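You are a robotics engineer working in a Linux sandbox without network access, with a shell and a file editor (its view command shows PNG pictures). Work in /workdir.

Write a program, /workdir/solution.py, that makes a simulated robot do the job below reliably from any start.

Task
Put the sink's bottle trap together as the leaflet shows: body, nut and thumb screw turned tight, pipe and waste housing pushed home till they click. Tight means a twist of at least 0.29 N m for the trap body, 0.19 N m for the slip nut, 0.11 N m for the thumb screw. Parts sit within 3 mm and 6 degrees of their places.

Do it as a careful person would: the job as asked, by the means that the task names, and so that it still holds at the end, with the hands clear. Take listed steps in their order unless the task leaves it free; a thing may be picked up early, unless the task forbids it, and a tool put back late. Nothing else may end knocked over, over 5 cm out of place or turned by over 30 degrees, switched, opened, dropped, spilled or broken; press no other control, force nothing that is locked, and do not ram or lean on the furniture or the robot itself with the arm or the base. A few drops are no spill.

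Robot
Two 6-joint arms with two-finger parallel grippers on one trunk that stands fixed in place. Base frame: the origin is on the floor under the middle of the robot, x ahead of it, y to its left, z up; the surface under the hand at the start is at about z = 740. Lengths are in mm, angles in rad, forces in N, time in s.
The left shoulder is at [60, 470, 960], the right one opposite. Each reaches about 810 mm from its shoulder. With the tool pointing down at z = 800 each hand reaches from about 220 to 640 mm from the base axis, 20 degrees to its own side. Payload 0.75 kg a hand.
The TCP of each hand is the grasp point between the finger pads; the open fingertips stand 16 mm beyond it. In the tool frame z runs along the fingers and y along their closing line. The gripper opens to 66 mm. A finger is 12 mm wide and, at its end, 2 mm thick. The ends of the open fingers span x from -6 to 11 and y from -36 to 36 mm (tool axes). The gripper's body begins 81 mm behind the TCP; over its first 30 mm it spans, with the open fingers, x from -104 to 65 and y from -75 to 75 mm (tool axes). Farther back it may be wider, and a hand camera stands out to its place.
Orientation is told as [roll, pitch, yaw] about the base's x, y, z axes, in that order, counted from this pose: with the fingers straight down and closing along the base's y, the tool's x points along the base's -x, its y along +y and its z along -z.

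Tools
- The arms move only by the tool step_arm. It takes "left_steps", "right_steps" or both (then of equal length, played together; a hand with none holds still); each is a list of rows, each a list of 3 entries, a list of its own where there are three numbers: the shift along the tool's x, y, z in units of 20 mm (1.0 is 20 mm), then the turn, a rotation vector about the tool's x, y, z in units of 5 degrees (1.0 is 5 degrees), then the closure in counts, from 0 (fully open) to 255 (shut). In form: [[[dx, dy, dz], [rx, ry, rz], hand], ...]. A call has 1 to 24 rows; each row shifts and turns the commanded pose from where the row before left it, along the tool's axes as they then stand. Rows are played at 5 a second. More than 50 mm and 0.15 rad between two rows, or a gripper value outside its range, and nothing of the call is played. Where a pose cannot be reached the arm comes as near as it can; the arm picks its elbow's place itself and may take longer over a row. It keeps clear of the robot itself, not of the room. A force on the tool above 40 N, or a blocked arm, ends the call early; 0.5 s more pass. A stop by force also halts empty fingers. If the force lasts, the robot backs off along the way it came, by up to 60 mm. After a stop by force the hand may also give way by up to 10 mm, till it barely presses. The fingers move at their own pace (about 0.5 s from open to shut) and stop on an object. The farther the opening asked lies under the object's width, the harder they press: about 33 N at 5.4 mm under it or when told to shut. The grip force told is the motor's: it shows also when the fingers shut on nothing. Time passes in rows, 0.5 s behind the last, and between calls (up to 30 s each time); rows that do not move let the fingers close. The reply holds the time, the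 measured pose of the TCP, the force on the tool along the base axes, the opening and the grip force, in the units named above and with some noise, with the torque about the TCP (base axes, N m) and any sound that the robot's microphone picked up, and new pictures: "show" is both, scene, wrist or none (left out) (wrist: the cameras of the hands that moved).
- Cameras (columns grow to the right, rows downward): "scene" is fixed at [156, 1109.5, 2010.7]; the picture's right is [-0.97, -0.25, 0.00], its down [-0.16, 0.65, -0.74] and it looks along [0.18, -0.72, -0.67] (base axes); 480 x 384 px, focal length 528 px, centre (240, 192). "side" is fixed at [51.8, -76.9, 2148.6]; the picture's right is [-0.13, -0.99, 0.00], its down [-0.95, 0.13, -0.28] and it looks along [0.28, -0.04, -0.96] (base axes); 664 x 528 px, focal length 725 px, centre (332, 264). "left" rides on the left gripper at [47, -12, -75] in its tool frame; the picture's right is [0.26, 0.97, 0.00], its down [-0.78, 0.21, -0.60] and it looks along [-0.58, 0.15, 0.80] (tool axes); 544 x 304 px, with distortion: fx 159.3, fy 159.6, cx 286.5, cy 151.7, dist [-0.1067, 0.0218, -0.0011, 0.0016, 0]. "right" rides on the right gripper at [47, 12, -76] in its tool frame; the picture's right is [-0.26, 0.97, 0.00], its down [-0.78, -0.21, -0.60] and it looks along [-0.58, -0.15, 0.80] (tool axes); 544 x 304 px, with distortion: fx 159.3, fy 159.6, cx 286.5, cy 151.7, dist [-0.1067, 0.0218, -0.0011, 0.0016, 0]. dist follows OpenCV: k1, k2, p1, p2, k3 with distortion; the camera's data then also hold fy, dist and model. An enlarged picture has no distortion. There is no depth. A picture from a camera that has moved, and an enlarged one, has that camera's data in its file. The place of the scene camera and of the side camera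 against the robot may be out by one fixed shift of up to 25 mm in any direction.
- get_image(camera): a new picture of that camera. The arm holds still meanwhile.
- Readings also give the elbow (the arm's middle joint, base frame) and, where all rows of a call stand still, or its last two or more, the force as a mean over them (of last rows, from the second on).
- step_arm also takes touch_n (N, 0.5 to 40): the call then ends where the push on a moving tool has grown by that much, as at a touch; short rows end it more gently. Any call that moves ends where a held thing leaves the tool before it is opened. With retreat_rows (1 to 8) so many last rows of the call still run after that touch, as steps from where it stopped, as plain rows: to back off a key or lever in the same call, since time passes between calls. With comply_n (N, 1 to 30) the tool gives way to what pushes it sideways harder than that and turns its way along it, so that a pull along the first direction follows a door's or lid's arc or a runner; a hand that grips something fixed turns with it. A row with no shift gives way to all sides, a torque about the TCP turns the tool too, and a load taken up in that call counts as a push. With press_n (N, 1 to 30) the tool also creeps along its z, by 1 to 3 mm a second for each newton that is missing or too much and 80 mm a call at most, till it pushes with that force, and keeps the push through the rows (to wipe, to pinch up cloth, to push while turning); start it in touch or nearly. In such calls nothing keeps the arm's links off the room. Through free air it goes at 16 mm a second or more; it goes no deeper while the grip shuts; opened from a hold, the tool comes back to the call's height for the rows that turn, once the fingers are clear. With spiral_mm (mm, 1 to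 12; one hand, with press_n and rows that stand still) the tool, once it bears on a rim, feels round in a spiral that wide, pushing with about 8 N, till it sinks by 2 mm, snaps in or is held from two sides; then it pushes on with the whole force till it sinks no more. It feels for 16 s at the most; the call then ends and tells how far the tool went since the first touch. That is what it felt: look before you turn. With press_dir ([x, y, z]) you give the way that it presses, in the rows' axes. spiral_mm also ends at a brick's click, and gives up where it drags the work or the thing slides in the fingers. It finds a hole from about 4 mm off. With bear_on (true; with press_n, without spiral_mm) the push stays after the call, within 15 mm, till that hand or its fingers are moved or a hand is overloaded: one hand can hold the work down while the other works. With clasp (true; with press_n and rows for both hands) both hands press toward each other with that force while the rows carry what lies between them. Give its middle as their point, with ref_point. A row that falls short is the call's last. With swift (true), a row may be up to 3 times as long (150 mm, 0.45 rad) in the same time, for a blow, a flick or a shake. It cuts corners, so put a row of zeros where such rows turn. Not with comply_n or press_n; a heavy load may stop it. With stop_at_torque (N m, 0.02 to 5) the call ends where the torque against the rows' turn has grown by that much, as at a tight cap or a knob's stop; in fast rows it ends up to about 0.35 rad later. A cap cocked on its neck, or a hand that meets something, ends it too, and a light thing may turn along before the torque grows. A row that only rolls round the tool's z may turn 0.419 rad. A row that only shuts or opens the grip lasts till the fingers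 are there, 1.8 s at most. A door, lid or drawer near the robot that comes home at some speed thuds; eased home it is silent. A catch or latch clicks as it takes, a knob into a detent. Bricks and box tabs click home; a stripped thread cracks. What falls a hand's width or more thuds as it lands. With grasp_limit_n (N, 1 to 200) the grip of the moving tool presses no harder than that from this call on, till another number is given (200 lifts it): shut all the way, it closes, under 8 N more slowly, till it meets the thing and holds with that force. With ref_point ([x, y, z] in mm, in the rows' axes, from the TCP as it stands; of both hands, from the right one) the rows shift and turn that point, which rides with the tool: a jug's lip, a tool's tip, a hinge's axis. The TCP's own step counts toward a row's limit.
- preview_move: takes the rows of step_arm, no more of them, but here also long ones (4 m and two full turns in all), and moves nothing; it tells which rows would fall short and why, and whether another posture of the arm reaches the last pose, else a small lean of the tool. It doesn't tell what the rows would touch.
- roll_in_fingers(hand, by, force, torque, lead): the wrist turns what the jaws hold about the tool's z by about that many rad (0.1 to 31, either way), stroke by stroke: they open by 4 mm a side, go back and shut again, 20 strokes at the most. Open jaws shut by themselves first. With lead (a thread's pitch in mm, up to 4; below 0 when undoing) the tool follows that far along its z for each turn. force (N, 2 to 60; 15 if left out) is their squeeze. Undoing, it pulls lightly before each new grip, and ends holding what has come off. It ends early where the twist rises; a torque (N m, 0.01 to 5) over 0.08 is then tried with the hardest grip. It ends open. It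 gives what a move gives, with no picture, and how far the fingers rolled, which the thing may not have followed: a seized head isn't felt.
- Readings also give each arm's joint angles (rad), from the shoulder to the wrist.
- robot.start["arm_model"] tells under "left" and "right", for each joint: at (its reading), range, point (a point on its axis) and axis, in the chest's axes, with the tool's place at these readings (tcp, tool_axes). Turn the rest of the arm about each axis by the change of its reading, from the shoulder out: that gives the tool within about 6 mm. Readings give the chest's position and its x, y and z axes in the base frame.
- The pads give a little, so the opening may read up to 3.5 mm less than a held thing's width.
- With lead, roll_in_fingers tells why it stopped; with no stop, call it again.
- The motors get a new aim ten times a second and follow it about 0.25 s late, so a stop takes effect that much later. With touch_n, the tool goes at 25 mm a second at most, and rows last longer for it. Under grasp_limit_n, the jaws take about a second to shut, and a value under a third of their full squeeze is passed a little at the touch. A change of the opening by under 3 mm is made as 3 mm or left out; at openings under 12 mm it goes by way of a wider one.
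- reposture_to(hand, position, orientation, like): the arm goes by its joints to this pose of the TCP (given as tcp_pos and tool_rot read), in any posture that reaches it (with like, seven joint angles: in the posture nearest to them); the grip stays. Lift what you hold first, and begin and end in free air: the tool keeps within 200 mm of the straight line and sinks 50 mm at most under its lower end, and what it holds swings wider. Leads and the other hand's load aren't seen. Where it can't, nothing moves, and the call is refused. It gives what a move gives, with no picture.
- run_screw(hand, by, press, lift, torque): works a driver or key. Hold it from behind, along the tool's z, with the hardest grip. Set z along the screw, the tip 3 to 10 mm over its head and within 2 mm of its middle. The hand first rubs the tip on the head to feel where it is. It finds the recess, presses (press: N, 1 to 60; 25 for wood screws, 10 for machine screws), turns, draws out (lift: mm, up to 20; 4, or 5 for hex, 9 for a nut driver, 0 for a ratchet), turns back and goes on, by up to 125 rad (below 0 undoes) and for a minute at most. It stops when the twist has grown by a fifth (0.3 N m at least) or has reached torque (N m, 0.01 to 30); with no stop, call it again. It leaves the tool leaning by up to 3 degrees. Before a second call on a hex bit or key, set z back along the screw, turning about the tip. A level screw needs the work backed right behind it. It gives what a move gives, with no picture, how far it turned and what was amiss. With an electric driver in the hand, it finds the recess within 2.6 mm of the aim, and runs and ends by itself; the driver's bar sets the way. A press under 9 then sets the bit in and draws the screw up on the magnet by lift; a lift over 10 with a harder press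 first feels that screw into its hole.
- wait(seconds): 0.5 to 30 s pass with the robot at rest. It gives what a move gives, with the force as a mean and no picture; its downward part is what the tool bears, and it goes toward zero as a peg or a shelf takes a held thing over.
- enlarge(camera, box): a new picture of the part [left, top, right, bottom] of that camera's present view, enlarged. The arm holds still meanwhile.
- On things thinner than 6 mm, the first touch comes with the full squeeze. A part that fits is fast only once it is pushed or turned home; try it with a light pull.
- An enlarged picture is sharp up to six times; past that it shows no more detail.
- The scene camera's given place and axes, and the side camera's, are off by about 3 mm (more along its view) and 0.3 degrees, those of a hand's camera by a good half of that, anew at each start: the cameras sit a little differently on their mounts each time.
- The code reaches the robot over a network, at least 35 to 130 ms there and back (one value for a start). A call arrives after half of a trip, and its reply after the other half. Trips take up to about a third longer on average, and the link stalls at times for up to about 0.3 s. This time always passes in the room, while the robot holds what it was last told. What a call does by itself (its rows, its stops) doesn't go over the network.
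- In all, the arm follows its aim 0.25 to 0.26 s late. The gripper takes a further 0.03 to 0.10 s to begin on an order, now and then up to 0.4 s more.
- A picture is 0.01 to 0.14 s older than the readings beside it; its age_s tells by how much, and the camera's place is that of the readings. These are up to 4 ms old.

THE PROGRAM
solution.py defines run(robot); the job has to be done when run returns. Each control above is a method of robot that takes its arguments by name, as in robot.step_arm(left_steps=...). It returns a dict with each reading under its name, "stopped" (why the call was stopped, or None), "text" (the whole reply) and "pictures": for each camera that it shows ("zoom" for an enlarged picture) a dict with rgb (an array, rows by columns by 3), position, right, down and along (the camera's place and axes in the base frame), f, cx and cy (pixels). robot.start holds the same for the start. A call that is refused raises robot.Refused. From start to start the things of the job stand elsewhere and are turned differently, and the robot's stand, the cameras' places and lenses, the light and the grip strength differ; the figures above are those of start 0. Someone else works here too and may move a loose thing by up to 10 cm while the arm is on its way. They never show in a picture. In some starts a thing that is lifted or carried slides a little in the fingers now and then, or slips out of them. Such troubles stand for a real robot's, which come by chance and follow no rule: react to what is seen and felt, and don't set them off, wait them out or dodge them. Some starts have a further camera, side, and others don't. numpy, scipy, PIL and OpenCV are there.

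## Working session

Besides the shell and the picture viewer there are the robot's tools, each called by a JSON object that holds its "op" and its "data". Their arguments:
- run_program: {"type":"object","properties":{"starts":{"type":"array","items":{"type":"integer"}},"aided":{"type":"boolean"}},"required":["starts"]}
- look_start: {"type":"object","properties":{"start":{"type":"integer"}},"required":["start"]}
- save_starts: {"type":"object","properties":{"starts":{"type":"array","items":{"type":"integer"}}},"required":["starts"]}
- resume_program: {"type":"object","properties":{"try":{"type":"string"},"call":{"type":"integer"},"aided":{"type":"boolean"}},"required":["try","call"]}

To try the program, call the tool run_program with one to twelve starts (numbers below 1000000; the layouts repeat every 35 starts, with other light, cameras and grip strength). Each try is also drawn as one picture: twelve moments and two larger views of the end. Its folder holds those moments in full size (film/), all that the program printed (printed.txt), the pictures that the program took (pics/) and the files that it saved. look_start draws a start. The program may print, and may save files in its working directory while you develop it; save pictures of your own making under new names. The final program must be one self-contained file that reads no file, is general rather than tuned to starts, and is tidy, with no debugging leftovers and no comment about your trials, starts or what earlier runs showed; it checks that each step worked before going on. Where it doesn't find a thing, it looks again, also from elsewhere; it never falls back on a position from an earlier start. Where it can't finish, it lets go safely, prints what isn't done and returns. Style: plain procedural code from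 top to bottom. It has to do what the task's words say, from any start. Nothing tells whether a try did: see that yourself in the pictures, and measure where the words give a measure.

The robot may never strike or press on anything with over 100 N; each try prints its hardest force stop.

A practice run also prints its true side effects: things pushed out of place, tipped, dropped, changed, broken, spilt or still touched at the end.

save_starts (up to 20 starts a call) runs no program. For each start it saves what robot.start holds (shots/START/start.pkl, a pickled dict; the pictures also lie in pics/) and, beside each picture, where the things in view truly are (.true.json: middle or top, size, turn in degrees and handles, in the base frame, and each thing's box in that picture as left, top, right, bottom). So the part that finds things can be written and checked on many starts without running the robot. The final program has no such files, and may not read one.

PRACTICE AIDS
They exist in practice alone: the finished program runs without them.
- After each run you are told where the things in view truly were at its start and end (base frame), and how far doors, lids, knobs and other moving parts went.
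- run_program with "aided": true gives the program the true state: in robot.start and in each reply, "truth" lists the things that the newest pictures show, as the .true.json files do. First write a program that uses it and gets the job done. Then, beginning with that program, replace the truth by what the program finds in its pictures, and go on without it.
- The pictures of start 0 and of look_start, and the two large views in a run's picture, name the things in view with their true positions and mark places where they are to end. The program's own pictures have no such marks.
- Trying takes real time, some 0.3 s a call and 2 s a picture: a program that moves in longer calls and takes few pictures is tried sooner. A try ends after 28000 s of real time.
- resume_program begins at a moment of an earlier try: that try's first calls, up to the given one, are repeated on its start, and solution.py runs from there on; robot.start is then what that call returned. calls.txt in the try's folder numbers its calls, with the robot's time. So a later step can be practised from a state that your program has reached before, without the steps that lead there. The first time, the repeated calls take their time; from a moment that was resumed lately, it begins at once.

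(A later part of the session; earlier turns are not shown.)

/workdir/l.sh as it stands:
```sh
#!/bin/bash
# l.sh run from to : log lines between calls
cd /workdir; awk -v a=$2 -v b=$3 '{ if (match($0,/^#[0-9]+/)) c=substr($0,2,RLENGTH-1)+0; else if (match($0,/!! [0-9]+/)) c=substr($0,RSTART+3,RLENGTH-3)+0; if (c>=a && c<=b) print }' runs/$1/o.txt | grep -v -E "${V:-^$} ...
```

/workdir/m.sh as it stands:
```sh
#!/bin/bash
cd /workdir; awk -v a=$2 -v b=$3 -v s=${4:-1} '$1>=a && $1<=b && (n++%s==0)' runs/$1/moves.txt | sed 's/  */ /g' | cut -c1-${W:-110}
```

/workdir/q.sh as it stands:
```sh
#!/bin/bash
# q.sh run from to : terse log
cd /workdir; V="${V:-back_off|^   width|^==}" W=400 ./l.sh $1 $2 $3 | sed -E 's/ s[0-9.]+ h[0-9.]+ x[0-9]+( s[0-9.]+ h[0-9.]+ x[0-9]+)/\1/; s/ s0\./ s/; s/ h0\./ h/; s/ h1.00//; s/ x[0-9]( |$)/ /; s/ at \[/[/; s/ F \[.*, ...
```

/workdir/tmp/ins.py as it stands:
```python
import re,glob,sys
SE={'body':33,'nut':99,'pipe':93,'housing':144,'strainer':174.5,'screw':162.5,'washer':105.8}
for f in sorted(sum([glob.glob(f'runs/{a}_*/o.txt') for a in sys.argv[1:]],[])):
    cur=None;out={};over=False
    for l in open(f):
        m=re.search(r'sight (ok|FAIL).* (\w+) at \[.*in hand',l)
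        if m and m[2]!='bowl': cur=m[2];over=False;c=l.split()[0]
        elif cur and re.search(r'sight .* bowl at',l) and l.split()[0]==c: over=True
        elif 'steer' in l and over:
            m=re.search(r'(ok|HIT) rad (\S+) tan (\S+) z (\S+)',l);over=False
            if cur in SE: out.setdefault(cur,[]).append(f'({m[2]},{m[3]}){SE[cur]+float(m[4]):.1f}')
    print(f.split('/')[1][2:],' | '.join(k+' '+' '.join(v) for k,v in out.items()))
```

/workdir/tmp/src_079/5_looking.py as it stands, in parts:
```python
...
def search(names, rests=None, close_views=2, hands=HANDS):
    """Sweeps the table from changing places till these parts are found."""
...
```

View /workdir/tmp/m1.png

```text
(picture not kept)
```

```bash
cd /workdir && ./m.sh 079_start12 885 893 | cut -c1-110; for s in 2 5 7 8 11 12 13 15 16 18; do echo -n "$s: "; for c in $(grep STEADY runs/079_start$s/o.txt | cut -d' ' -f1 | tr -d '#'); do awk -v c=$c '$1==c-1||$1==c{for(i=1;i<=NF;i++)if($i=="w")printf "%s/%s F%s,%s ",$(i+1),$(i+2),$8,$9}' runs/079_start$s/moves.txt; echo -n "| "; done; echo; done; python tmp/ins.py 079 | cut -c1-420
```

```text
885 l 1 r659.9 t-608.5 z828.0 F -8 -0 4.2 Mz 0.0 w 66.0 0.0 q6 -0.20 lag 7 9 14 6 3 2 
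886 l 1 r667.1 t-612.0 z826.8 F -9 0 4.7 Mz -0.06 w 66.0 0.1 q6 -0.20 lag 4 7 16 5 3 4 
887 l 1 r675.5 t-611.0 z826.5 F -9 -1 3.7 Mz -0.02 w 66.0 0.0 q6 -0.21 lag 6 7 16 4 5 3 
888 l 1 r682.3 t-614.5 z824.9 F -9 1 4.9 Mz -0.06 w 66.0 0.1 q6 -0.22 lag 3 8 19 3 1 6 
889 l 1 r690.2 t-613.9 z825.3 F -10 -1 4.9 Mz -0.01 w 66.0 0.1 q6 -0.23 lag 5 8 20 4 -1 3 
890 l 1 r698.8 t-614.1 z824.6 F -9 -1 4.5 Mz -0.02 w 66.0 0.0 q6 -0.24 lag 7 12 14 6 2 2 
891 l 1 r700.9 t-616.7 z825.1 F -10 -0 4.2 Mz -0.06 w 66.0 0.0 q6 -0.24 lag 6 11 16 8 2 1 
892 l 3 r702.1 t-617.6 z825.0 F -4 0 2.4 Mz -0.09 w 54.2 3.6 q6 -0.24 lag 4 14 9 10 5 -5 grasp_limit_n=3 
893 l 3 r702.2 t-617.6 z825.1 F -3 0 2.3 Mz -0.04 w 53.5 30.6 q6 -0.24 lag 4 14 9 8 6 -5 grasp_limit_n=200 
2: 51.2/3.7 F-6,-0 50.2/30.7 F-9,-1 | 54.1/4.9 F-4,-1 53.5/31.3 F-4,1 | 38.0/4.0 F-6,1 37.3/30.7 F-6,0 | 
5: 51.5/3.9 F-6,-1 50.5/28.2 F-5,0 | 54.6/4.6 F-3,0 53.9/30.5 F-3,0 | 38.4/3.8 F-7,0 37.5/28.0 F-3,-0 | 
7: 51.5/1.4 F-10,-0 50.5/31.6 F-9,-1 | 54.5/3.6 F-8,-0 53.8/30.6 F-9,-1 | 54.5/3.5 F-11,-0 53.8/30.3 F-7,0 | 38.2/3.8 F-7,0 37.2/30.4 F-7,-2 | 38.2/3.8 F-6,1 37.2/30.9 F-6,-1 | 
8: 51.5/4.7 F-3,0 50.8/31.0 F-6,0 | 55.2/3.5 F-4,-0 54.5/31.3 F-2,-0 | 39.3/4.3 F-6,1 38.4/30.3 F-6,2 | 39.3/1.6 F-5,-1 38.4/30.9 F-6,-0 | 
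11: 50.4/3.7 F-6,0 49.8/30.5 F-6,-0 | 54.9/3.2 F-6,-2 53.8/30.3 F-7,-0 | 38.1/3.4 F-6,0 37.5/30.6 F-6,-1 | 
12: 51.6/3.0 F-6,0 50.7/29.7 F-7,-0 | 54.2/3.6 F-4,0 53.5/30.6 F-3,0 | 38.5/2.4 F-6,1 37.5/30.9 F-6,-1 | 
13: 51.3/4.6 F-6,-0 50.5/32.5 F-5,-1 | 50.5/3.2 F-6,-1 49.7/30.4 F-5,1 | 54.3/3.4 F-4,-1 53.5/30.8 F-3,0 | 38.6/4.6 F-4,0 37.8/30.0 F-5,1 | 
15: 51.9/2.4 F-10,-1 50.8/30.4 F-6,0 | 54.2/4.2 F-8,-1 53.5/31.0 F-8,1 | 38.0/4.7 F-4,1 37.4/30.6 F-9,-0 | 
16: 51.1/5.0 F-9,0 50.4/31.6 F-4,0 | 54.6/2.7 F-12,-1 53.7/30.2 F-12,-0 | 38.6/3.5 F-9,-1 37.6/31.8 F-3,1 | 
18: 51.3/4.6 F-6,0 50.4/32.4 F-4,0 | 54.6/2.5 F-8,-1 53.7/30.6 F-6,0 | 38.7/2.3 F-10,0 37.5/31.0 F-9,0 | 
9_start10 
9_start11 body (0.9,-0.2)42.2 | washer (1.3,-0.7)110.2 | nut (0.9,-0.8)111.2 (1.6,-0.8)111.1 (0.3,-0.8)110.9 (0.4,-0.3)110.3 (0.8,0.7)110.8 (1.2,-0.9)110.6 (0.2,-0.7)107.8 | pipe (0.0,-0.3)93.0 | housing (0.7,0.3)145.4 | strainer (0.2,-1.7)177.0 | screw (0.6,-1.3)169.8
9_start12 body (0.9,0.6)42.7 | washer (1.0,0.8)110.3 | nut (2.4,-1.2)116.0 (0.9,-4.4)111.4 (0.6,1.4)107.4 | pipe (-0.6,0.3)93.4 | housing (0.4,-0.2)144.9 | strainer (1.0,-1.3)176.8 | screw (0.5,-0.7)175.5 (0.6,0.7)167.3
9_start13 body (1.2,0.1)43.2 (0.0,-0.3)33.2 | washer (0.7,-0.4)107.7 | nut (0.7,0.2)110.9 (-0.3,-1.2)110.9 (0.3,-0.8)111.3 (-0.1,-1.1)108.1 | pipe (-0.6,0.4)92.6 | housing (1.3,-0.1)145.1 | strainer (1.6,0.3)182.0 (0.4,0.4)177.3 | screw (0.7,-1.8)169.1
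9_start15 body (2.8,-1.1)42.6 | washer (0.3,-0.2)109.7 | nut (0.8,0.4)106.9 | pipe (-0.9,-0.0)92.9 | housing (1.3,-0.4)144.9 | strainer (1.4,0.2)177.0 | screw (1.3,-0.3)166.8
9_start16 body (2.9,-1.3)41.6 | washer (0.3,-0.5)110.1 | nut (1.1,1.2)107.7 | pipe (0.8,-0.1)92.4 | housing (0.7,-0.4)144.5 | strainer (2.0,1.2)180.0 | screw (0.9,1.3)168.2
9_start18 body (2.4,-1.4)42.9 | washer (0.9,0.6)110.2 | nut (0.7,0.1)110.6 (-0.6,-1.5)107.2 | pipe (0.5,-0.0)93.0 | housing (0.3,-0.5)144.5 | strainer (1.1,-0.7)178.0 | screw (2.0,0.2)175.2 (1.0,0.7)174.4 (0.8,-0.1)169.2
9_start19 
9_start2 body (1.9,-1.3)42.7 | washer (0.7,0.5)110.2 | nut (-0.1,1.0)107.4 | pipe (-1.0,-0.3)92.9 | housing (0.5,-0.9)144.3 | strainer (1.1,-0.0)176.3 | screw (0.9,-0.4)167.7
9_start5 body (1.2,-0.1)43.1 | washer (0.5,-0.4)109.3 | nut (0.9,-0.1)109.0 | pipe (-1.4,0.3)92.2 | housing (1.0,0.2)144.5 | strainer (1.1,0.4)177.6 | screw (0.8,0.4)167.6
9_start7 body (2.0,0.2)42.5 | washer (-0.5,-0.2)108.4 | nut (0.4,-0.7)110.7 (1.2,-0.2)110.9 (0.2,-0.2)110.8 (1.0,-0.3)109.9 (0.8,0.2)110.9 (1.2,-1.5)110.0 (0.2,-0.7)110.2 (0.8,-0.5)110.6 (0.6,-0.5)109.2 (-1.2,-0.3)108.1 | pipe (-0.3,-0.2)92.2 | housing (0.6,-0.4)144.5 | strainer (0.4,0.3)174.2 | screw (1.3,-0.4)176.7 (0.0,-0.6)175.0 (-0.3,-0.6)171.4 (1.6,-1.3)175.7 (2.1,0.1)175.8 (0.6,1.1)175.6 (1.6,-0.7)175.4 (0.6,0
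9_start8 body (0.3,0.8)42.8 | washer (0.7,1.1)110.6 | nut (-0.1,-0.3)110.1 (0.1,0.0)110.1 (0.7,0.0)110.4 (-0.5,0.9)110.1 (0.3,0.2)110.0 (0.7,-0.1)110.3 (0.4,0.7)110.2 (0.6,0.9)110.1 (-0.5,-1.2)107.0 | pipe (0.5,-0.0)92.8 | housing (0.9,-0.5)144.9 | strainer (1.1,1.0)178.6 | screw (1.0,0.5)174.9 (0.5,-1.4)169.1 (3.7,-3.8)163.6
```

```bash
cd /workdir && grep -n "SEAT\|checkpoint\|TROUBLE\|STEADY" runs/079_start8/o.txt | cut -d: -f2- | cut -c1-110 | head -48; sed -n '/checkpoint strainer/,$p' runs/079_start8/o.txt | grep -v back_off | sed -n '/STEADY/,$p' | head -44 | cut -c1-170
```

```text
== checkpoint survey call 93 t 226.7
== checkpoint bowl call 257 t 403.1
#409 SEAT seal seat [-0.3 -0.1 38.5] tilt 4.6 bowl [315.3 -87.1 752. ]
#454 SEAT seal seat [ 0.5  0.4 29.5] tilt 0.5 bowl [318.4 -82.  752.8]
== checkpoint seal call 455 t 614.0
#671 STEADY h 13.5 lift 50 w 50.8
#750 SEAT body seat [ 0.9  0.3 33.5] tilt 0.2 bowl [315.1 -82.5 752.2]
== checkpoint body call 751 t 1019.4
#858 TROUBLE the washer is not where it was lay_in>put_on>fetch>pick>check_held>check
== checkpoint t860 call 861 t 1131.9
#993 SEAT washer seat [ -1.4  -0.6 109.9] tilt 4.1 bowl [315.5 -83.4 752.5]
#1022 SEAT washer seat [  0.4  -0.  108.3] tilt 0.2 bowl [313.4 -81.4 752.4]
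== checkpoint washer call 1023 t 1325.3
#1135 STEADY h 66 lift 0 w 54.5
#1355 SEAT nut seat [-0.2  0.1 98.2] tilt 0.4 bowl [311.5 -83.3 752.7]
== checkpoint nut call 1356 t 1736.1
#1431 SEAT pipe seat [ 0.2  0.  73.7] tilt 0.1 bowl [311.6 -83.3 752.3]
#1469 SEAT pipe seat [-0.1  0.2 72.6] tilt 0.0 bowl [311.6 -83.8 752.4]
== checkpoint pipe call 1470 t 1854.9
#1532 SEAT housing seat [  0.3   0.2 144.9] tilt 0.0 bowl [311.6 -83.5 752.2]
#1562 SEAT housing seat [ -0.    0.2 143.9] tilt 0.0 bowl [311.4 -83.3 752.1]
== checkpoint housing call 1563 t 1951.2
#1623 SEAT gasket seat [ -1.1  -0.  181. ] tilt 0.6 bowl [311.3 -83.6 752.2]
== checkpoint gasket call 1624 t 2016.3
#1685 SEAT strainer seat [ -0.6  -0.1 175. ] tilt 0.9 bowl [311.6 -83.3 752.3]
== checkpoint strainer call 1686 t 2081.2
#1811 STEADY h 149 lift 0 w 38.4
#1937 TROUBLE the screw is not where it was screw_on>stroke>bear_down>wind>play><genexpr>>order
== checkpoint t1939 call 1940 t 2475.7
#2015 STEADY h 149 lift 0 w 38.4
#2032 TROUBLE the screw is not where it was screw_on>insert>back_off>slide>play><genexpr>>order
== checkpoint t2034 call 2035 t 2588.8
#2088 TROUBLE the bowl is not where it was screw_on>steady>check
== checkpoint t2090 call 2091 t 2663.5
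#2126 TROUBLE the screw is not where it was screw_on>fetch>pick>take>grasp>check
== checkpoint t2128 call 2129 t 2783.3
#2193 TROUBLE cannot find the screw recover>find_again>search
== checkpoint t2195 call 2196 t 2882.0
#2250 TROUBLE cannot find the screw recover>search
== checkpoint t2252 call 2253 t 2963.8
#1811 STEADY h 149 lift 0 w 38.4
#1812 r sight ok s0.81 h0.65 x0 s0.82 h0.65 x0 screw at [308.8 -81.6 965.8] tilt 0.6 in hand [ 1.1  0.2 40.8] axis [ -2.1   1.2 -57.2]
#1812 r sight ok s0.79 h0.83 x0 s0.78 h0.83 x1 bowl at [311.5 -85.1 753.7] tilt 0.4
#1822 r steer 9 steps HIT rad 1.0 tan 0.5 z 12.4 F [3.8, 4.0, 7.5] reach 461
#1830 r sight ok s0.82 h0.65 x0 s0.82 h0.65 x0 screw at [310.5 -75.9 966.5] tilt 1.9 in hand [ 1.2  0.2 40.7] axis [ -2.1   1.1 -57.2]
#1830 r sight ok s0.79 h0.78 x6 s0.79 h0.79 x0 bowl at [311.3 -85.5 753.8] tilt 0.4
#1851 r steer 20 steps HIT rad 0.5 tan -1.4 z 6.6 F [1.8, 1.9, 8.7] reach 461
#1858 r sight ok s0.80 h1.00 x2 s0.80 h1.00 x1 screw at [311.4 -85.  919.2] tilt 0.9
#1867 stroke False drag 0.09149078369140626 -2.86:-0.05 -1.20:0.10 0.47:0.09 2.14:0.09 2.63:0.08 w 22.5
#1870 r sight ok s0.82 h1.00 x1 s0.82 h1.00 x0 screw at [310.1 -85.6 919. ] tilt 1.5
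#1878 stroke False drag 0.0961180877685547 -2.87:-0.04 -1.20:0.08 0.47:0.15 2.14:0.12 2.63:0.10 w 22.1
#1881 r sight ok s0.81 h1.00 x0 s0.81 h1.00 x0 screw at [309.8 -86.1 917.8] tilt 1.2
#1888 stroke False drag 0.08958856582641603 -2.86:-0.06 -1.20:0.08 0.47:0.12 2.14:0.10 2.62:0.11 w 22.5
#1891 r sight ok s0.80 h1.00 x0 s0.80 h1.00 x0 screw at [309.8 -86.1 916.9] tilt 1.2
#1898 stroke False drag 0.09219142436981202 -2.86:-0.11 -1.20:0.13 0.47:0.11 2.14:0.10 2.63:0.15 w 22.1
#1901 r sight ok s0.80 h1.00 x0 s0.80 h1.00 x0 screw at [308.9 -85.9 915.9] tilt 0.3
#1908 stroke False drag 0.08164356827735902 -2.86:-0.07 -1.20:0.10 0.47:0.15 2.15:0.13 2.63:0.12 w 22.5
#1911 r sight ok s0.81 h0.97 x0 s0.81 h0.97 x0 screw at [309.2 -86.1 915. ] tilt 0.4
#1918 stroke False drag 0.09123267620801927 -2.86:0.02 -1.20:0.08 0.47:0.12 2.14:0.40 2.62:0.48 w 22.3
#1921 r sight ok s0.81 h0.96 x1 s0.81 h0.96 x1 screw at [310.1 -86.1 914. ] tilt 0.7
   !! 1937 stopped in row 1 (right hand): the held thing left the tool
#1937 TROUBLE the screw is not where it was screw_on>stroke>bear_down>wind>play><genexpr>>order
   T screw [305.0, -83.0, 933.0] yaw 76.0 tilt 2 z [914.0, 952.0] bowl [308.0, -88.0, 774.0] yaw -18.0 tilt 2 z [751.0, 797.0]
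== checkpoint t1939 call 1940 t 2475.7
#1957 r sight ok s0.70 h1.00 x10 s0.76 h1.00 x18 screw at [306.6 -87.7 916.1] tilt 1.2
#1959 r sight ok s0.82 h0.74 x3 screw at [307.1 -87.1 914. ] tilt 1.1
#1963 r sight ok s0.75 h0.86 x0 s0.74 h0.86 x0 screw at [307.1 -86.8 913.8] tilt 1.2
#1970 r steer 7 steps ok rad -0.2 tan 0.3 z -0.1 F [0.4, -0.1, 2.8] reach 456
#1971 r sight ok s0.79 h0.85 x1 s0.80 h0.85 x0 screw at [307.1 -87.  913.9] tilt 1.1
#1979 r steer 8 steps ok rad -0.1 tan 0.5 z -1.8 F [1.0, 0.6, 3.2] reach 456
#1984 r sight ok new s0.42 h1.00 x1 s0.80 h0.71 x20 screw at [292.4 -80.7 914.8] tilt 2.4
#1999 l sight ok new s0.38 h0.65 x1 s0.82 h0.57 x28 bowl at [284.3 -82.6 753.3] tilt 1.6
#2006 l sight ok s0.83 h0.62 x1 s0.83 h0.62 x0 bowl at [284.3 -82.1 753.3] tilt 1.9
#2015 STEADY h 149 lift 0 w 38.4
#2016 r sight ok s0.82 h0.38 x20 s0.82 h0.38 x20 screw at [286.  -86.8 916.7] tilt 3.3 in hand [-5.8  1.3 37.4] axis [ -2.4   0.3 -57.2]
#2016 r sight ok s0.73 h0.69 x0 s0.74 h0.69 x1 bowl at [284.9 -83.2 752.2] tilt 1.8
#2019 r steer 1 steps HIT rad 3.7 tan -3.8 z 1.1 F [-0.6, -10.2, 14.9] reach 443
   !! 2032 stopped in row 3 (right hand): the held thing left the tool
   T screw [285.0, -88.0, 933.0] yaw -137.0 tilt 0 z [914.0, 951.0] bowl [285.0, -88.0, 774.0] yaw 129.0 tilt 0 z [752.0, 795.0]
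== checkpoint t2034 call 2035 t 2588.8
#2046 r sight ok s0.71 h1.00 x7 s0.76 h1.00 x10 screw at [284.  -89.3 915.9] tilt 1.7
#2048 r sight ok s0.81 h0.90 x4 screw at [284.8 -88.7 913.7] tilt 1.3
#2053 r sight ok s0.74 h1.00 x0 s0.75 h1.00 x0 screw at [284.6 -88.6 913.7] tilt 1.4
#2061 r steer 8 steps ok rad 0.4 tan 0.2 z 0.2 F [1.2, 2.2, 2.6] reach 443
```

```bash
cd /workdir && ./m.sh 079_start8 1912 1940 | cut -c1-92; ./m.sh 079_start8 1979 1983 | cut -c1-92;  for s in 2 5 7 11 12 13 15 16 18; do grep -B4 "stroke True" runs/079_start$s/o.txt | grep stroke | sed 's/drag \(....\)[0-9]*/\1/; s/stroke //' | grep -B1 True | tail -2 | cut -c1-170; done
```

```text
1912 r 3 r458.4 t544.9 z954.2 F 4 1 2.5 Mz 0.1 w 23.0 3.7 q6 -2.86 lag 3 -7 -17 2 15 -10 gra
1913 r 3 r458.4 t544.9 z954.2 F 4 1 2.4 Mz 0.08 w 22.1 30.3 q6 -2.86 lag 3 -7 -17 2 15 -10 g
1914 r 1 r458.5 t544.9 z954.1 F 7 0 5.2 Mz 0.02 w 22.1 30.7 q6 -2.86 lag 3 -8 -18 3 14 -10 
1915 r 24 r457.8 t544.5 z954.1 F -2 1 -0.1 Mz 0.08 w 22.3 30.6 q6 -1.20 lag 2 -8 -19 3 19 -2
1916 r 24 r457.7 t545.7 z953.8 F 1 0 1.3 Mz 0.12 w 22.1 30.4 q6 0.47 lag 3 -9 -17 6 18 -19 s
1917 r 24 r458.8 t546.2 z953.5 F 4 1 2.9 Mz 0.4 w 22.3 30.8 q6 2.14 lag 5 -7 -20 4 16 -21 st
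1918 r 7 r458.7 t546.6 z953.5 F 3 1 0.8 Mz 0.48 w 22.3 30.6 q6 2.62 lag 6 -7 -20 3 16 -30 st
1919 r 3 r458.2 t543.3 z953.7 F -0 -0 0.0 Mz 0.09 w 42.1 0.1 q6 2.64 lag 3 -7 -20 -5 19 -12 
1920 r 14 r457.2 t537.7 z954.1 F -2 -1 1.1 Mz -0.11 w 42.1 0.0 q6 -2.84 lag -8 -8 -20 -2 24 
1922 r 1 r457.9 t538.4 z953.8 F 2 -1 2.1 Mz -0.03 w 42.1 0.0 q6 -2.85 lag -12 -8 -22 -3 23 -
1923 r 1 r457.9 t538.9 z953.7 F 3 -2 3.9 Mz 0.03 w 42.1 0.1 q6 -2.85 lag -16 -8 -24 -3 25 -1
1924 r 1 r457.9 t539.2 z953.6 F 5 -3 5.9 Mz 0.15 w 41.9 0.1 q6 -2.85 lag -20 -7 -29 -5 29 -1
1925 r 1 r457.9 t539.4 z953.6 F 5 -4 7.7 Mz 0.15 w 41.9 0.0 q6 -2.84 lag -24 -8 -30 -7 29 -1
1926 r 1 r457.7 t539.7 z953.6 F 4 -4 8.4 Mz 0.13 w 41.6 0.1 q6 -2.84 lag -28 -8 -33 -9 33 -1
1927 r 1 r457.7 t540.0 z953.6 F 7 -5 8.0 Mz 0.09 w 41.6 0.0 q6 -2.83 lag -33 -11 -31 -10 31 
1928 r 1 r457.5 t540.0 z953.6 F 4 -5 9.0 Mz 0.12 w 41.4 0.0 q6 -2.83 lag -37 -12 -32 -13 32 
1929 r 1 r457.4 t540.4 z953.6 F 3 -7 10.0 Mz 0.14 w 41.4 0.0 q6 -2.82 lag -41 -13 -33 -15 34
1930 r 1 r457.4 t540.7 z953.6 F 3 -7 10.5 Mz 0.1 w 41.2 0.0 q6 -2.82 lag -45 -16 -31 -17 32 
1931 r 1 r457.4 t540.7 z953.6 F 3 -8 10.1 Mz 0.11 w 41.2 0.0 q6 -2.82 lag -50 -17 -31 -16 33
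1932 r 1 r457.5 t540.9 z953.5 F 1 -8 10.6 Mz 0.11 w 41.2 0.1 q6 -2.81 lag -54 -18 -30 -19 32
1933 r 1 r457.3 t541.2 z953.5 F 2 -8 13.2 Mz 0.13 w 40.9 0.0 q6 -2.81 lag -58 -22 -27 -20 29
1934 r 1 r458.1 t552.8 z953.3 F 0 -5 7.1 Mz 0.05 w 41.4 0.2 q6 -2.80 lag -43 -23 -26 -18 25 
1935 r 3 r458.0 t557.7 z952.4 F -1 -4 5.6 Mz 0.1 w 40.0 2.4 q6 -2.80 lag -34 -22 -25 -19 24 
1936 r 3 r457.8 t557.8 z952.7 F -1 -6 10.5 Mz 0.0 w 37.7 26.7 q6 -2.80 lag -36 -23 -24 -14 2
1937 r 1 r456.8 t552.5 z953.5 F 2 -0 1.2 Mz -0.03 w 22.3 33.4 q6 -2.79 lag -43 -9 -18 -31 32
1940 r 1 r456.8 t552.5 z953.5 F 2 1 1.0 Mz -0.04 w 22.3 32.9 q6 -2.79 lag 0 0 0 1 0 0 
1979 r 1 r457.1 t548.9 z953.9 F 1 -1 3.2 Mz -0.08 w 41.4 0.1 q6 0.42 lag -3 -9 -5 -1 3 7 
1980 r 3 r456.9 t548.9 z953.4 F -1 -1 3.4 Mz -0.12 w 23.0 3.8 q6 0.42 lag -3 -9 -5 -1 3 4 gr
1981 r 3 r456.9 t548.9 z953.4 F 0 0 3.1 Mz -0.1 w 22.3 30.5 q6 0.42 lag -3 -9 -5 -1 3 4 gras
1982 r 3 r456.8 t549.3 z953.3 F -0 -1 3.3 Mz -0.06 w 42.1 0.1 q6 0.42 lag -3 -9 -5 1 4 3 gra
1983 r 9 r458.0 t548.7 z954.5 F 1 -0 3.2 Mz -0.12 w 42.3 0.2 q6 -2.83 lag -4 -11 -4 2 -3 17 
#1672 False 0.08 -2.83:-0.13 -1.17:0.11 0.50:0.13 2.16:0.30 2.65:0.40 w 22.1
#1685 True 0.08 -2.83:-0.02 -2.77:-0.30 -2.77:0.27 -2.74:0.19 -2.71:0.24 -2.68:0.25 -2.66:0.31 -2.63:0.39 w 22.1
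#1590 False 0.08 -2.84:0.08 -1.17:0.15 0.50:0.10 2.16:0.26 2.64:0.39 w 22.6
#1598 True 0.08 -2.83:-0.07 -2.75:-0.33 -2.75:0.32 w 22.0
#2062 False 0.06 -2.86:0.06 -1.20:0.11 0.47:0.07 2.14:0.11 2.63:0.12 w 22.6
#2071 True 0.06 -2.86:0.07 -1.20:0.27 -0.41:-0.19 -0.40:0.34 w 22.2
#1904 False 0.07 -2.84:-0.10 -1.18:0.16 0.50:0.10 2.16:0.20 2.64:0.42 w 22.1
#1919 True 0.06 -2.85:-0.05 -2.79:-0.31 -2.78:0.21 -2.75:0.22 -2.73:0.24 -2.69:0.28 -2.66:0.42 w 22.1
#1648 False 0.09 -2.86:-0.03 -1.20:0.19 0.48:0.08 2.15:0.36 2.63:0.40 w 22.2
#1663 True 0.09 -2.85:0.00 -2.79:-0.39 -2.78:0.24 -2.76:0.24 -2.72:0.20 -2.70:0.25 -2.67:0.29 -2.64:0.41 w 22.1
#1682 False 0.08 -2.84:-0.03 -1.18:0.15 0.50:0.14 2.16:0.33 2.64:0.33 w 22.1
#1695 True 0.09 -2.83:0.01 -2.57:-0.19 -2.57:0.29 -2.55:0.37 w 22.1
#1607 False 0.07 -2.86:-0.05 -1.20:0.13 0.47:0.14 2.13:0.30 2.62:0.35 w 22.1
#1622 True 0.08 -2.86:-0.14 -2.83:-0.24 -2.83:0.29 -2.79:0.25 -2.76:0.24 -2.73:0.20 -2.69:0.18 -2.67:0.26 -2.65:0.29 -2.61:0.33 w 22.1
#1682 False 0.10 -2.84:-0.05 -1.17:0.12 0.49:0.19 2.16:0.32 2.64:0.44 w 22.2
#1694 True 0.09 -2.84:-0.02 -2.78:-0.35 -2.78:0.19 -2.74:0.15 -2.72:0.28 -2.68:0.30 -2.66:0.38 w 22.1
#1494 False 0.09 -2.85:-0.04 -1.19:0.16 0.48:0.17 2.15:0.15 2.64:0.15 w 22.2
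#1504 True 0.09 -2.85:0.00 -1.19:0.14 0.48:0.15 2.07:-0.39 2.08:0.41 w 22.2
```

```bash
cd /workdir && for s in 2 5 7 11 12 13 15 16 18; do echo -n "$s: "; grep SEAT runs/079_start$s/o.txt | python -c "
import sys,re
d={}
for l in sys.stdin:
    m=re.search(r'SEAT (\w+).*bowl \[\s*(\S+)\s+(\S+)',l);d.setdefault('0',(m[2],m[3]));d[m[1][:3]]=(m[2],m[3])
print(*[f'{k} {float(a):.0f},{float(b):.0f}' for k,(a,b) in d.items()])"; done; grep -h "heard" runs/079_start*/o.txt | sed 's/.*heard/heard/' | cut -c1-40 | sort | uniq -c; for s in 13 15; do c=$(grep "stroke True" runs/079_start$s/o.txt | tail -1 | cut -d' ' -f1 | tr -d '#');  ./m.sh 079_start$s $c $((c+17)) | cut -c1-92; ./q.sh 079_start$s $((c-20)) $((c+30)) | grep sight | cut -c1-120; done
```

```text
2: 0 331,-105 sea 328,-111 bod 325,-116 was 324,-119 nut 319,-122 pip 319,-122 hou 318,-122 gas 318,-122 str 317,-122 scr 316,-125
5: 0 316,-90 sea 315,-91 bod 308,-100 was 306,-100 nut 307,-99 pip 307,-100 hou 306,-100 gas 307,-99 str 307,-99 scr 302,-102
7: 0 336,-195 sea 342,-190 bod 337,-193 was 334,-192 nut 340,-195 pip 340,-195 hou 340,-196 gas 340,-196 str 340,-196 scr 338,-196
11: 0 327,-120 sea 335,-124 bod 323,-121 was 324,-128 nut 321,-130 pip 321,-130 hou 321,-130 gas 321,-130 str 321,-130 scr 321,-133
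12: 0 373,-165 sea 371,-161 bod 370,-165 was 367,-168 nut 361,-165 pip 361,-165 hou 361,-165 gas 361,-165 str 361,-165 scr 357,-165
13: 0 317,-99 sea 319,-90 bod 305,-82 was 305,-81 nut 296,-84 pip 296,-84 hou 295,-84 gas 295,-83 str 295,-83 scr 289,-86
15: 0 372,-146 sea 371,-146 bod 367,-152 was 366,-154 nut 357,-158 pip 356,-158 hou 356,-158 gas 356,-158 str 356,-158 scr 354,-159
16: 0 340,-215 sea 343,-216 bod 338,-216 was 333,-217 nut 333,-216 pip 333,-217 hou 332,-217 gas 332,-217 str 333,-217 scr 332,-217
18: 0 378,-146 sea 377,-146 bod 368,-151 was 368,-150 nut 364,-151 pip 364,-151 hou 364,-151 gas 365,-150 str 366,-150 scr 362,-155
     20 heard: snap
1695 r 1 r444.6 t568.2 z959.7 F 2 -1 1.9 Mz 0.37 w 22.1 28.1 q6 -2.55 lag 0 0 1 0 -1 -37 
1696 r 3 r445.3 t568.7 z959.7 F 2 1 1.2 Mz 0.12 w 42.1 0.0 q6 -2.54 lag 0 -1 1 3 -4 -29 gras
1697 r 1 r444.7 t568.5 z961.3 F -0 0 -3.0 Mz 0.08 w 42.1 0.1 q6 -2.54 lag 0 11 7 2 2 -23 
1698 r 1 r444.5 t568.4 z962.0 F 0 -0 -4.2 Mz 0.09 w 42.1 0.2 q6 -2.53 lag 0 17 4 1 6 -22 
1699 r 1 r445.0 t568.4 z963.8 F 2 -0 -5.1 Mz 0.12 w 42.1 0.1 q6 -2.53 lag 0 18 4 1 4 -20 
1700 r 1 r444.9 t568.5 z968.2 F 2 -1 -4.0 Mz 0.11 w 42.1 0.1 q6 -2.53 lag 0 16 9 2 0 -19 
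1701 r 1 r445.8 t568.4 z973.9 F 0 -0 -3.2 Mz 0.1 w 42.1 0.0 q6 -2.53 lag -1 18 4 1 4 -18 
1702 r 5 r445.9 t568.6 z1025.0 F 1 -0 -3.6 Mz 0.06 w 42.1 0.1 q6 -2.53 lag -1 14 9 0 3 -16 
1703 l 3 r596.0 t-648.3 z902.0 F 1 -0 1.1 Mz 0.09 w 65.9 0.1 q6 -0.21 lag -6 13 7 10 3 -6 gr
1704 l 9 r528.9 t-637.0 z900.0 F 7 -0 -7.5 Mz 0.08 w 65.9 0.0 q6 -0.20 lag -11 27 -1 7 5 -15
1705 l 5 r500.6 t-628.6 z927.8 F 5 0 -6.1 Mz 0.04 w 65.9 0.0 q6 -0.21 lag -9 26 -2 8 0 -3 
1706 l 9 r508.7 t-383.9 z936.2 F -1 -0 -4.7 Mz -0.02 w 65.9 0.1 q6 -0.03 lag -7 25 12 3170 -
1707 repo l 0 r471.2 t-269.7 z963.2 F -0 0 -4.6 Mz -0.04 w 65.9 0.0 q6 0.02 lag -5 24 18 -10
1708 l 13 r212.8 t61.7 z1115.4 F -0 -1 -3.9 Mz -0.08 w 65.9 0.1 q6 0.00 lag -11 7 21 2 -5 1 
1709 r 24 r442.8 t552.5 z1022.7 F 10 1 1.4 Mz 0.11 w 42.1 0.1 q6 -0.10 lag 3 14 -6 3 4 -23 
1711 r 12 r424.6 t429.7 z972.6 F -0 0 3.3 Mz -0.11 w 42.1 0.1 q6 -0.46 lag 5 3 -21 -1 15 -1 
1622 r 1 r424.3 t446.7 z955.5 F -1 -0 -0.4 Mz 0.33 w 22.1 28.5 q6 -2.61 lag 1 0 0 -2 2 -24 
1623 r 3 r424.3 t446.5 z955.6 F -2 0 -1.6 Mz 0.1 w 42.0 0.1 q6 -2.60 lag 1 1 -1 -2 3 -14 gra
1624 r 1 r424.3 t446.4 z956.4 F -5 -0 -2.3 Mz 0.06 w 42.0 0.1 q6 -2.60 lag 0 5 8 -1 3 -11 
1625 r 1 r424.4 t447.0 z956.7 F -2 1 -2.9 Mz -0.04 w 42.0 0.0 q6 -2.60 lag 0 11 6 1 5 -12 
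1626 r 1 r424.7 t446.3 z956.8 F 1 0 -4.2 Mz 0.02 w 42.0 0.1 q6 -2.60 lag 1 15 6 -2 3 -10 
1627 r 1 r425.0 t446.1 z959.4 F 4 1 -3.5 Mz -0.06 w 42.0 0.0 q6 -2.60 lag 0 14 6 -2 1 -10 
1628 r 1 r423.8 t446.4 z963.2 F -0 -0 -5.2 Mz 0.0 w 42.0 0.1 q6 -2.60 lag 1 13 11 -2 -2 -10 
1629 r 1 r424.0 t446.2 z968.0 F -1 -0 -4.8 Mz -0.03 w 42.0 0.1 q6 -2.60 lag 0 13 13 -2 -3 -1
1630 r 1 r424.5 t446.1 z970.0 F -0 0 -5.0 Mz -0.05 w 42.0 0.1 q6 -2.60 lag 0 14 10 -2 -2 -11
1631 r 5 r423.9 t446.1 z1020.6 F 0 -0 -5.4 Mz -0.12 w 42.0 0.1 q6 -2.60 lag 3 12 15 -4 -4 -8
1632 l 3 r689.6 t-625.0 z900.9 F -1 -1 0.3 Mz 0.02 w 65.9 0.0 q6 0.01 lag -4 17 7 1 10 2 gra
1633 l 9 r620.2 t-625.5 z898.8 F 8 -0 -5.6 Mz 0.01 w 65.9 0.0 q6 0.01 lag -4 29 0 1 15 -5 
1634 l 5 r591.2 t-625.7 z926.6 F 8 -0 -4.5 Mz 0.04 w 65.9 0.3 q6 0.01 lag -5 28 -2 0 15 -4 
1635 l 7 r566.5 t-458.9 z936.1 F -1 -2 -4.4 Mz 0.0 w 65.9 0.0 q6 0.01 lag -6 26 22 -3145 -51
1636 repo l 0 r516.6 t-329.8 z968.8 F -0 -1 -5.0 Mz 0.06 w 65.9 0.0 q6 0.00 lag -2 28 18 -5 
1637 l 15 r208.2 t47.8 z1113.4 F 1 -1 -4.1 Mz 0.0 w 65.9 0.1 q6 -0.00 lag -5 11 20 0 -3 -1 
1638 r 24 r423.4 t434.8 z1024.2 F 6 -0 0.8 Mz 0.04 w 42.0 0.0 q6 -0.11 lag 2 13 -7 1 6 -19 
```

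```bash
cd /workdir
for s in 2 5 7 11 13 15 16 8; do echo "--$s"; grep -B2 -A1 TROUBLE runs/079_start$s/o.txt | grep -v "^--\|back_off" | sed 's/bowl \[[^]]*\] yaw [^ ]* tilt [0-9]* z \[[^]]*\]//' | head -$((s==8?4:8)) | cut -c1-175; done
```

```text
--2
#1390 r steer 8 steps ok rad 0.5 tan -0.3 z -0.9 F [-4.8, 0.8, 2.5] reach 446
   !! 1401 stopped in row 5 (right hand): the held thing left the tool
   T screw [510.0, -483.0, 749.0] yaw 69.0 tilt 69 z [730.0, 768.0] 
#1438 r steer 6 steps ok rad -2.4 tan 0.0 z -0.3 F [-4.7, -0.7, 3.5] reach 460
   !! 1446 stopped in row 1 (right hand): the held thing left the tool
   T screw [508.0, -483.0, 752.0] yaw -4.0 tilt 90 z [737.0, 766.0] 
--5
#759 l sight FAIL s0.34 h1.00 x3 s0.39 h1.00 x2 nut at [419.9 297.9 752.1] tilt 0.1
#760 l sight FAIL s0.33 h1.00 x2 s0.38 h1.00 x2 nut at [419.9 297.9 752.1] tilt 0.1
#760 TROUBLE the nut is not where it was screw_on>fetch>prepare>move_part>pick>take>grasp>check
   T  nut [485.0, 249.0, 761.0] yaw 155.0 tilt 0 z [752.0, 771.0]
#1371 r steer 7 steps ok rad 0.0 tan 0.4 z 0.3 F [0.3, 1.1, 3.7] reach 317
   !! 1379 stopped in row 5 (right hand): the held thing left the tool
   T  screw [354.0, -291.0, 761.0] yaw -179.0 tilt 69 z [742.0, 780.0]
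--7
#1124 r sight ok s0.82 h0.89 x30 s0.82 h0.90 x6 nut at [ 339.7 -192.2  857. ] tilt 17.3
#1124 SEAT nut seat [  1.3  -0.5 105.1] tilt 17.3 bowl [ 340.  -190.9  751.9]
#1124 TROUBLE the nut is tight before it is home screw_on
   T  nut [342.0, -196.0, 866.0] yaw 116.0 tilt 22 z [843.0, 889.0]
#1889 r sight ok s0.81 h0.60 x5 s0.83 h0.60 x0 screw at [ 347.2 -190.5  969.5] tilt 3.0 in hand [-0.8  1.6 41.9] axis [  1.8  -1.2 -57.3]
#1889 r sight ok s0.76 h0.91 x3 s0.76 h0.91 x0 bowl at [ 342.5 -196.4  752.1] tilt 0.5
#1891 TROUBLE the screw does not go in screw_on>insert
   T  screw [345.0, -198.0, 979.0] yaw 140.0 tilt 2 z [960.0, 998.0]
--11
#1545 r sight ok new s0.80 h1.00 x36 s0.81 h1.00 x0 screw at [ 385.5 -406.   763. ] tilt 89.8
#1551 r steer 6 steps HIT rad -0.4 tan -0.6 z 5.2 F [-0.7, 0.4, 9.4] reach 363
#1557 TROUBLE the fingers did not get round the screw screw_on>fetch>fetch>pick>take>grasp
   T  screw [403.0, -400.0, 764.0] yaw 98.0 tilt 90 z [749.0, 778.0]
--13
#240 r sight FAIL s0.46 h0.61 x23 s0.47 h0.61 x6 seal at [390.1  42.9 821.8] tilt 18.1 in hand [  1.6 -28.6  19.6] axis [ -0.6  -8.4 -56.7]
#241 r sight FAIL s0.51 h0.65 x23 s0.53 h0.78 x24 seal at [390.3  43.  822.1] tilt 18.1 in hand [  1.6 -28.6  19.6] axis [ -0.6  -8.4 -56.7]
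#241 TROUBLE the seal is not where it was lay_in>put_on>fetch>pick>check_held>check
   T  seal [388.0, 39.0, 762.0] yaw -102.0 tilt 17 z [749.0, 775.0]
#539 r sight ok s0.81 h0.93 x2 s0.81 h0.93 x1 body at [309.2 -87.8 840.4] tilt 1.8
   !! 546 stopped in row 5 (right hand): the held thing left the tool
#546 TROUBLE the body is not where it was screw_on>take_back>stand_stack>steer>play><genexpr>>order
   T  body [316.0, -97.0, 824.0] yaw -87.0 tilt 0 z [785.0, 863.0]
--15
#1146 r sight ok s0.77 h0.80 x1 s0.77 h0.80 x1 bowl at [ 356.2 -158.2  752.5] tilt 0.0
#1146 r sight FAIL s0.57 h0.68 x3 s0.57 h0.68 x3 pipe at [ 355.  -159.4  825. ] tilt 0.0
#1146 TROUBLE the pipe is not where it was push_home>seat_of
   T pipe [360.0, -158.0, 869.0] yaw -59.0 tilt 0 z [826.0, 911.0] 
--16
#725 PUT washer at [340. -49. 752.] lean 0.0
   !! 727 stopped in row 3 (left hand): the held thing left the tool
#727 TROUBLE the washer is not where it was lay_in>put_on>fetch>prepare>move_part>put_down>come_over>slide>play><genexpr>>order
   T washer [350.0, -41.0, 755.0] yaw 38.0 tilt 0 z [752.0, 758.0] 
--8
#857 r sight FAIL s0.36 h0.46 x16 s0.51 h0.44 x20 washer at [315.6  28.  815.3] tilt 0.3 in hand [  0.8 -19.4  17.4] axis [  0.6   0.5 -57.3]
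#858 r sight FAIL s0.29 h0.46 x9 s0.40 h0.44 x13 washer at [315.7  28.2 815.5] tilt 0.3 in hand [  0.8 -19.4  17.4] axis [  0.6   0.5 -57.3]
#858 TROUBLE the washer is not where it was lay_in>put_on>fetch>pick>check_held>check
   T washer [322.0, 72.0, 755.0] yaw -93.0 tilt 0 z [752.0, 758.0] 
```

```bash
cd /workdir && ./q.sh 079_start2 1360 1392 | cut -c1-140; ./m.sh 079_start2 1390 1401 | cut -c1-78; ./q.sh 079_start2 1402 1440 | grep -v FAIL | cut -c1-140;  ./m.sh 079_start2 1438 1446 | cut -c1-78; ./q.sh 079_start5 1345 1372 | grep PICK;  ./m.sh 079_start5 1371 1379 | cut -c1-78; ./m.sh 079_start13 540 546 | cut -c1-78
```

```text
#1366 r s72 h71 bowl[317.1 -121.9 752.9]t0.0
#1366 r s82 h88 strainer[317.3 -121.3 925.9]t1.3
#1368 r s71 h88 bowl[317.1 -121.8 752.8]t0.1
#1368 r s86 h67 strainer[317.2 -121.3 925.9]t0.6
#1368 SEAT strainer seat [-0.5 0.2 173.1]t0.6 bowl [317.2 -121.7 752.8]
#1369 PICK screw right w 24 wall 0t35 slant -0.00 cost 0.88
#1373 r new s77 screw[497.9 -390.3 764.3]t89.5
#1381 r steer 8 rad -1.3 tan -0.7 z -0.5 F2.8
#1382 r s74 screw[497.9 -390.6 764.3]t89.4
#1390 r steer 8 rad 0.5 tan -0.3 z -0.9 F2.5
1390 r 1 r446.2 t53.3 z773.2 F -5 1 2.5 Mz 0.04 w 41.9 0.1 q6 -2.31 lag -7 -9 
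1391 r 3 r447.1 t54.7 z771.5 F -2 0 1.6 Mz 0.02 w 23.1 3.6 q6 -2.31 lag -5 -2 
1392 r 3 r447.1 t54.8 z771.5 F -2 -0 1.0 Mz 0.04 w 22.4 30.1 q6 -2.31 lag -5 -
1393 r 1 r446.2 t55.4 z771.6 F -0 -1 -2.8 Mz 0.01 w 22.4 30.1 q6 -2.31 lag -4 
1394 r 1 r446.4 t55.3 z771.6 F 4 -1 -3.4 Mz -0.04 w 22.4 30.5 q6 -2.31 lag -4 
1395 r 1 r445.4 t55.6 z771.8 F 3 -1 -4.2 Mz 0.06 w 22.4 30.2 q6 -2.31 lag -5 2
1396 r 1 r445.5 t55.3 z771.8 F 2 -1 -4.8 Mz -0.05 w 22.4 30.1 q6 -2.31 lag -4 
1397 r 1 r445.6 t55.4 z772.9 F -1 -0 -6.2 Mz -0.02 w 22.4 30.0 q6 -2.31 lag -4
1398 r 1 r446.1 t55.8 z777.4 F -1 -0 -5.6 Mz -0.02 w 22.4 30.1 q6 -2.31 lag -4
1399 r 1 r446.9 t55.4 z783.3 F -2 0 -5.6 Mz -0.02 w 22.4 30.8 q6 -2.30 lag -3 
1400 r 1 r447.9 t55.3 z785.5 F -1 1 -5.5 Mz -0.02 w 22.4 30.5 q6 -2.29 lag -2 
1401 r 5 r449.5 t54.9 z835.5 F -3 -0 0.3 Mz -0.02 w 12.2 0.1 q6 -2.23 lag -1 2
#1420 r s82 screw[519.4 -495.6 742.1]t69.0
#1420 identify [519. -478. 747.] {'screw'}
#1420 PICK screw right w 24 wall 0t24 slant -0.00 cost 0.64
#1424 r s78 screw[519. -495.6 742.8]t69.0
#1431 r steer 7 rad -1.6 tan 0.0 z -1.2 F2.6
#1432 r s77 screw[519.1 -495.6 743.]t69.0
#1438 r steer 6 rad -2.4 tan 0.0 z -0.3 F3.5
1438 r 1 r458.9 t7.6 z764.0 F -5 -1 3.5 Mz 0.01 w 42.2 0.1 q6 2.04 lag -1 -6 -
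1439 r 3 r458.4 t7.3 z762.6 F -3 -0 1.7 Mz 0.02 w 23.1 4.1 q6 2.04 lag -2 -2 -
1440 r 3 r458.4 t7.3 z762.4 F -2 -0 2.3 Mz 0.01 w 22.1 29.6 q6 2.04 lag -2 -2 
1441 r 1 r458.5 t7.1 z762.4 F 9 1 -4.4 Mz 0.03 w 22.1 29.9 q6 2.04 lag -1 14 -
1442 r 1 r457.9 t6.9 z762.7 F 6 1 -5.7 Mz 0.09 w 22.1 30.2 q6 2.04 lag -1 19 -
1443 r 1 r457.8 t6.8 z764.0 F 4 1 -5.9 Mz 0.01 w 22.1 30.0 q6 2.04 lag -1 21 -
1444 r 1 r457.7 t6.3 z768.3 F 3 1 -5.0 Mz 0.04 w 22.1 29.9 q6 2.04 lag -2 22 -
1445 r 1 r457.4 t6.3 z773.1 F 1 1 -5.0 Mz -0.01 w 22.1 30.3 q6 2.04 lag -3 21 
1446 r 1 r458.7 t6.2 z779.4 F -1 -0 -1.4 Mz -0.09 w 12.2 1.4 q6 2.03 lag -4 12
#1351 PICK screw right w 24 wall 0t15 slant 0.00 cost 0.51
1371 r 1 r317.7 t383.3 z773.3 F 1 1 3.7 Mz -0.03 w 41.9 0.1 q6 1.04 lag 9 -13 
1372 r 3 r317.3 t382.0 z772.4 F 2 -0 3.7 Mz 0.05 w 22.9 3.2 q6 1.03 lag 4 -10 
1373 r 3 r317.3 t382.0 z772.4 F 0 0 5.1 Mz 0.06 w 22.0 28.4 q6 1.03 lag 4 -10 
1374 r 1 r317.1 t381.0 z772.8 F 4 -1 -6.0 Mz 0.01 w 22.0 28.8 q6 1.03 lag 4 8 
1375 r 1 r317.2 t380.4 z778.0 F 4 -0 -5.9 Mz 0.02 w 22.0 28.7 q6 1.05 lag 3 6 
1376 r 1 r317.0 t380.5 z782.8 F 4 -1 -6.1 Mz 0.02 w 22.0 28.2 q6 1.06 lag 1 7 
1377 r 1 r316.8 t381.8 z785.8 F 3 -1 -6.3 Mz 0.01 w 22.0 28.0 q6 1.07 lag 0 8 
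1378 r 1 r316.3 t382.0 z787.0 F 4 -2 -5.6 Mz -0.01 w 22.0 28.8 q6 1.07 lag 0 6
1379 r 5 r314.1 t383.7 z829.7 F 0 -1 0.4 Mz 0.05 w 12.4 0.0 q6 1.15 lag 1 23 1
540 r 3 r454.4 t544.2 z924.5 F -1 1 0.6 Mz -0.01 w 45.9 2.4 q6 1.18 lag 2 0 0 
541 r 3 r454.5 t544.1 z924.5 F -1 -0 -0.2 Mz 0.04 w 45.1 31.5 q6 1.18 lag 2 0 
542 l 3 r605.5 t-631.1 z822.9 F 1 0 -0.4 Mz -0.02 w 65.6 0.1 q6 -0.37 lag -7 1
543 l 9 r543.5 t-609.1 z831.9 F 7 1 -6.1 Mz 0.12 w 65.6 0.1 q6 -0.33 lag -13 3
544 l 6 r517.8 t-596.9 z863.7 F 6 0 -5.4 Mz 0.09 w 65.6 0.0 q6 -0.34 lag -15 3
545 r 18 r454.6 t542.9 z924.3 F 2 0 0.3 Mz -0.1 w 45.1 31.1 q6 -1.22 lag 2 0 0
546 r 5 r455.8 t542.7 z928.8 F -3 -0 -1.1 Mz -0.04 w 34.6 0.1 q6 -1.22 lag 2 -
```

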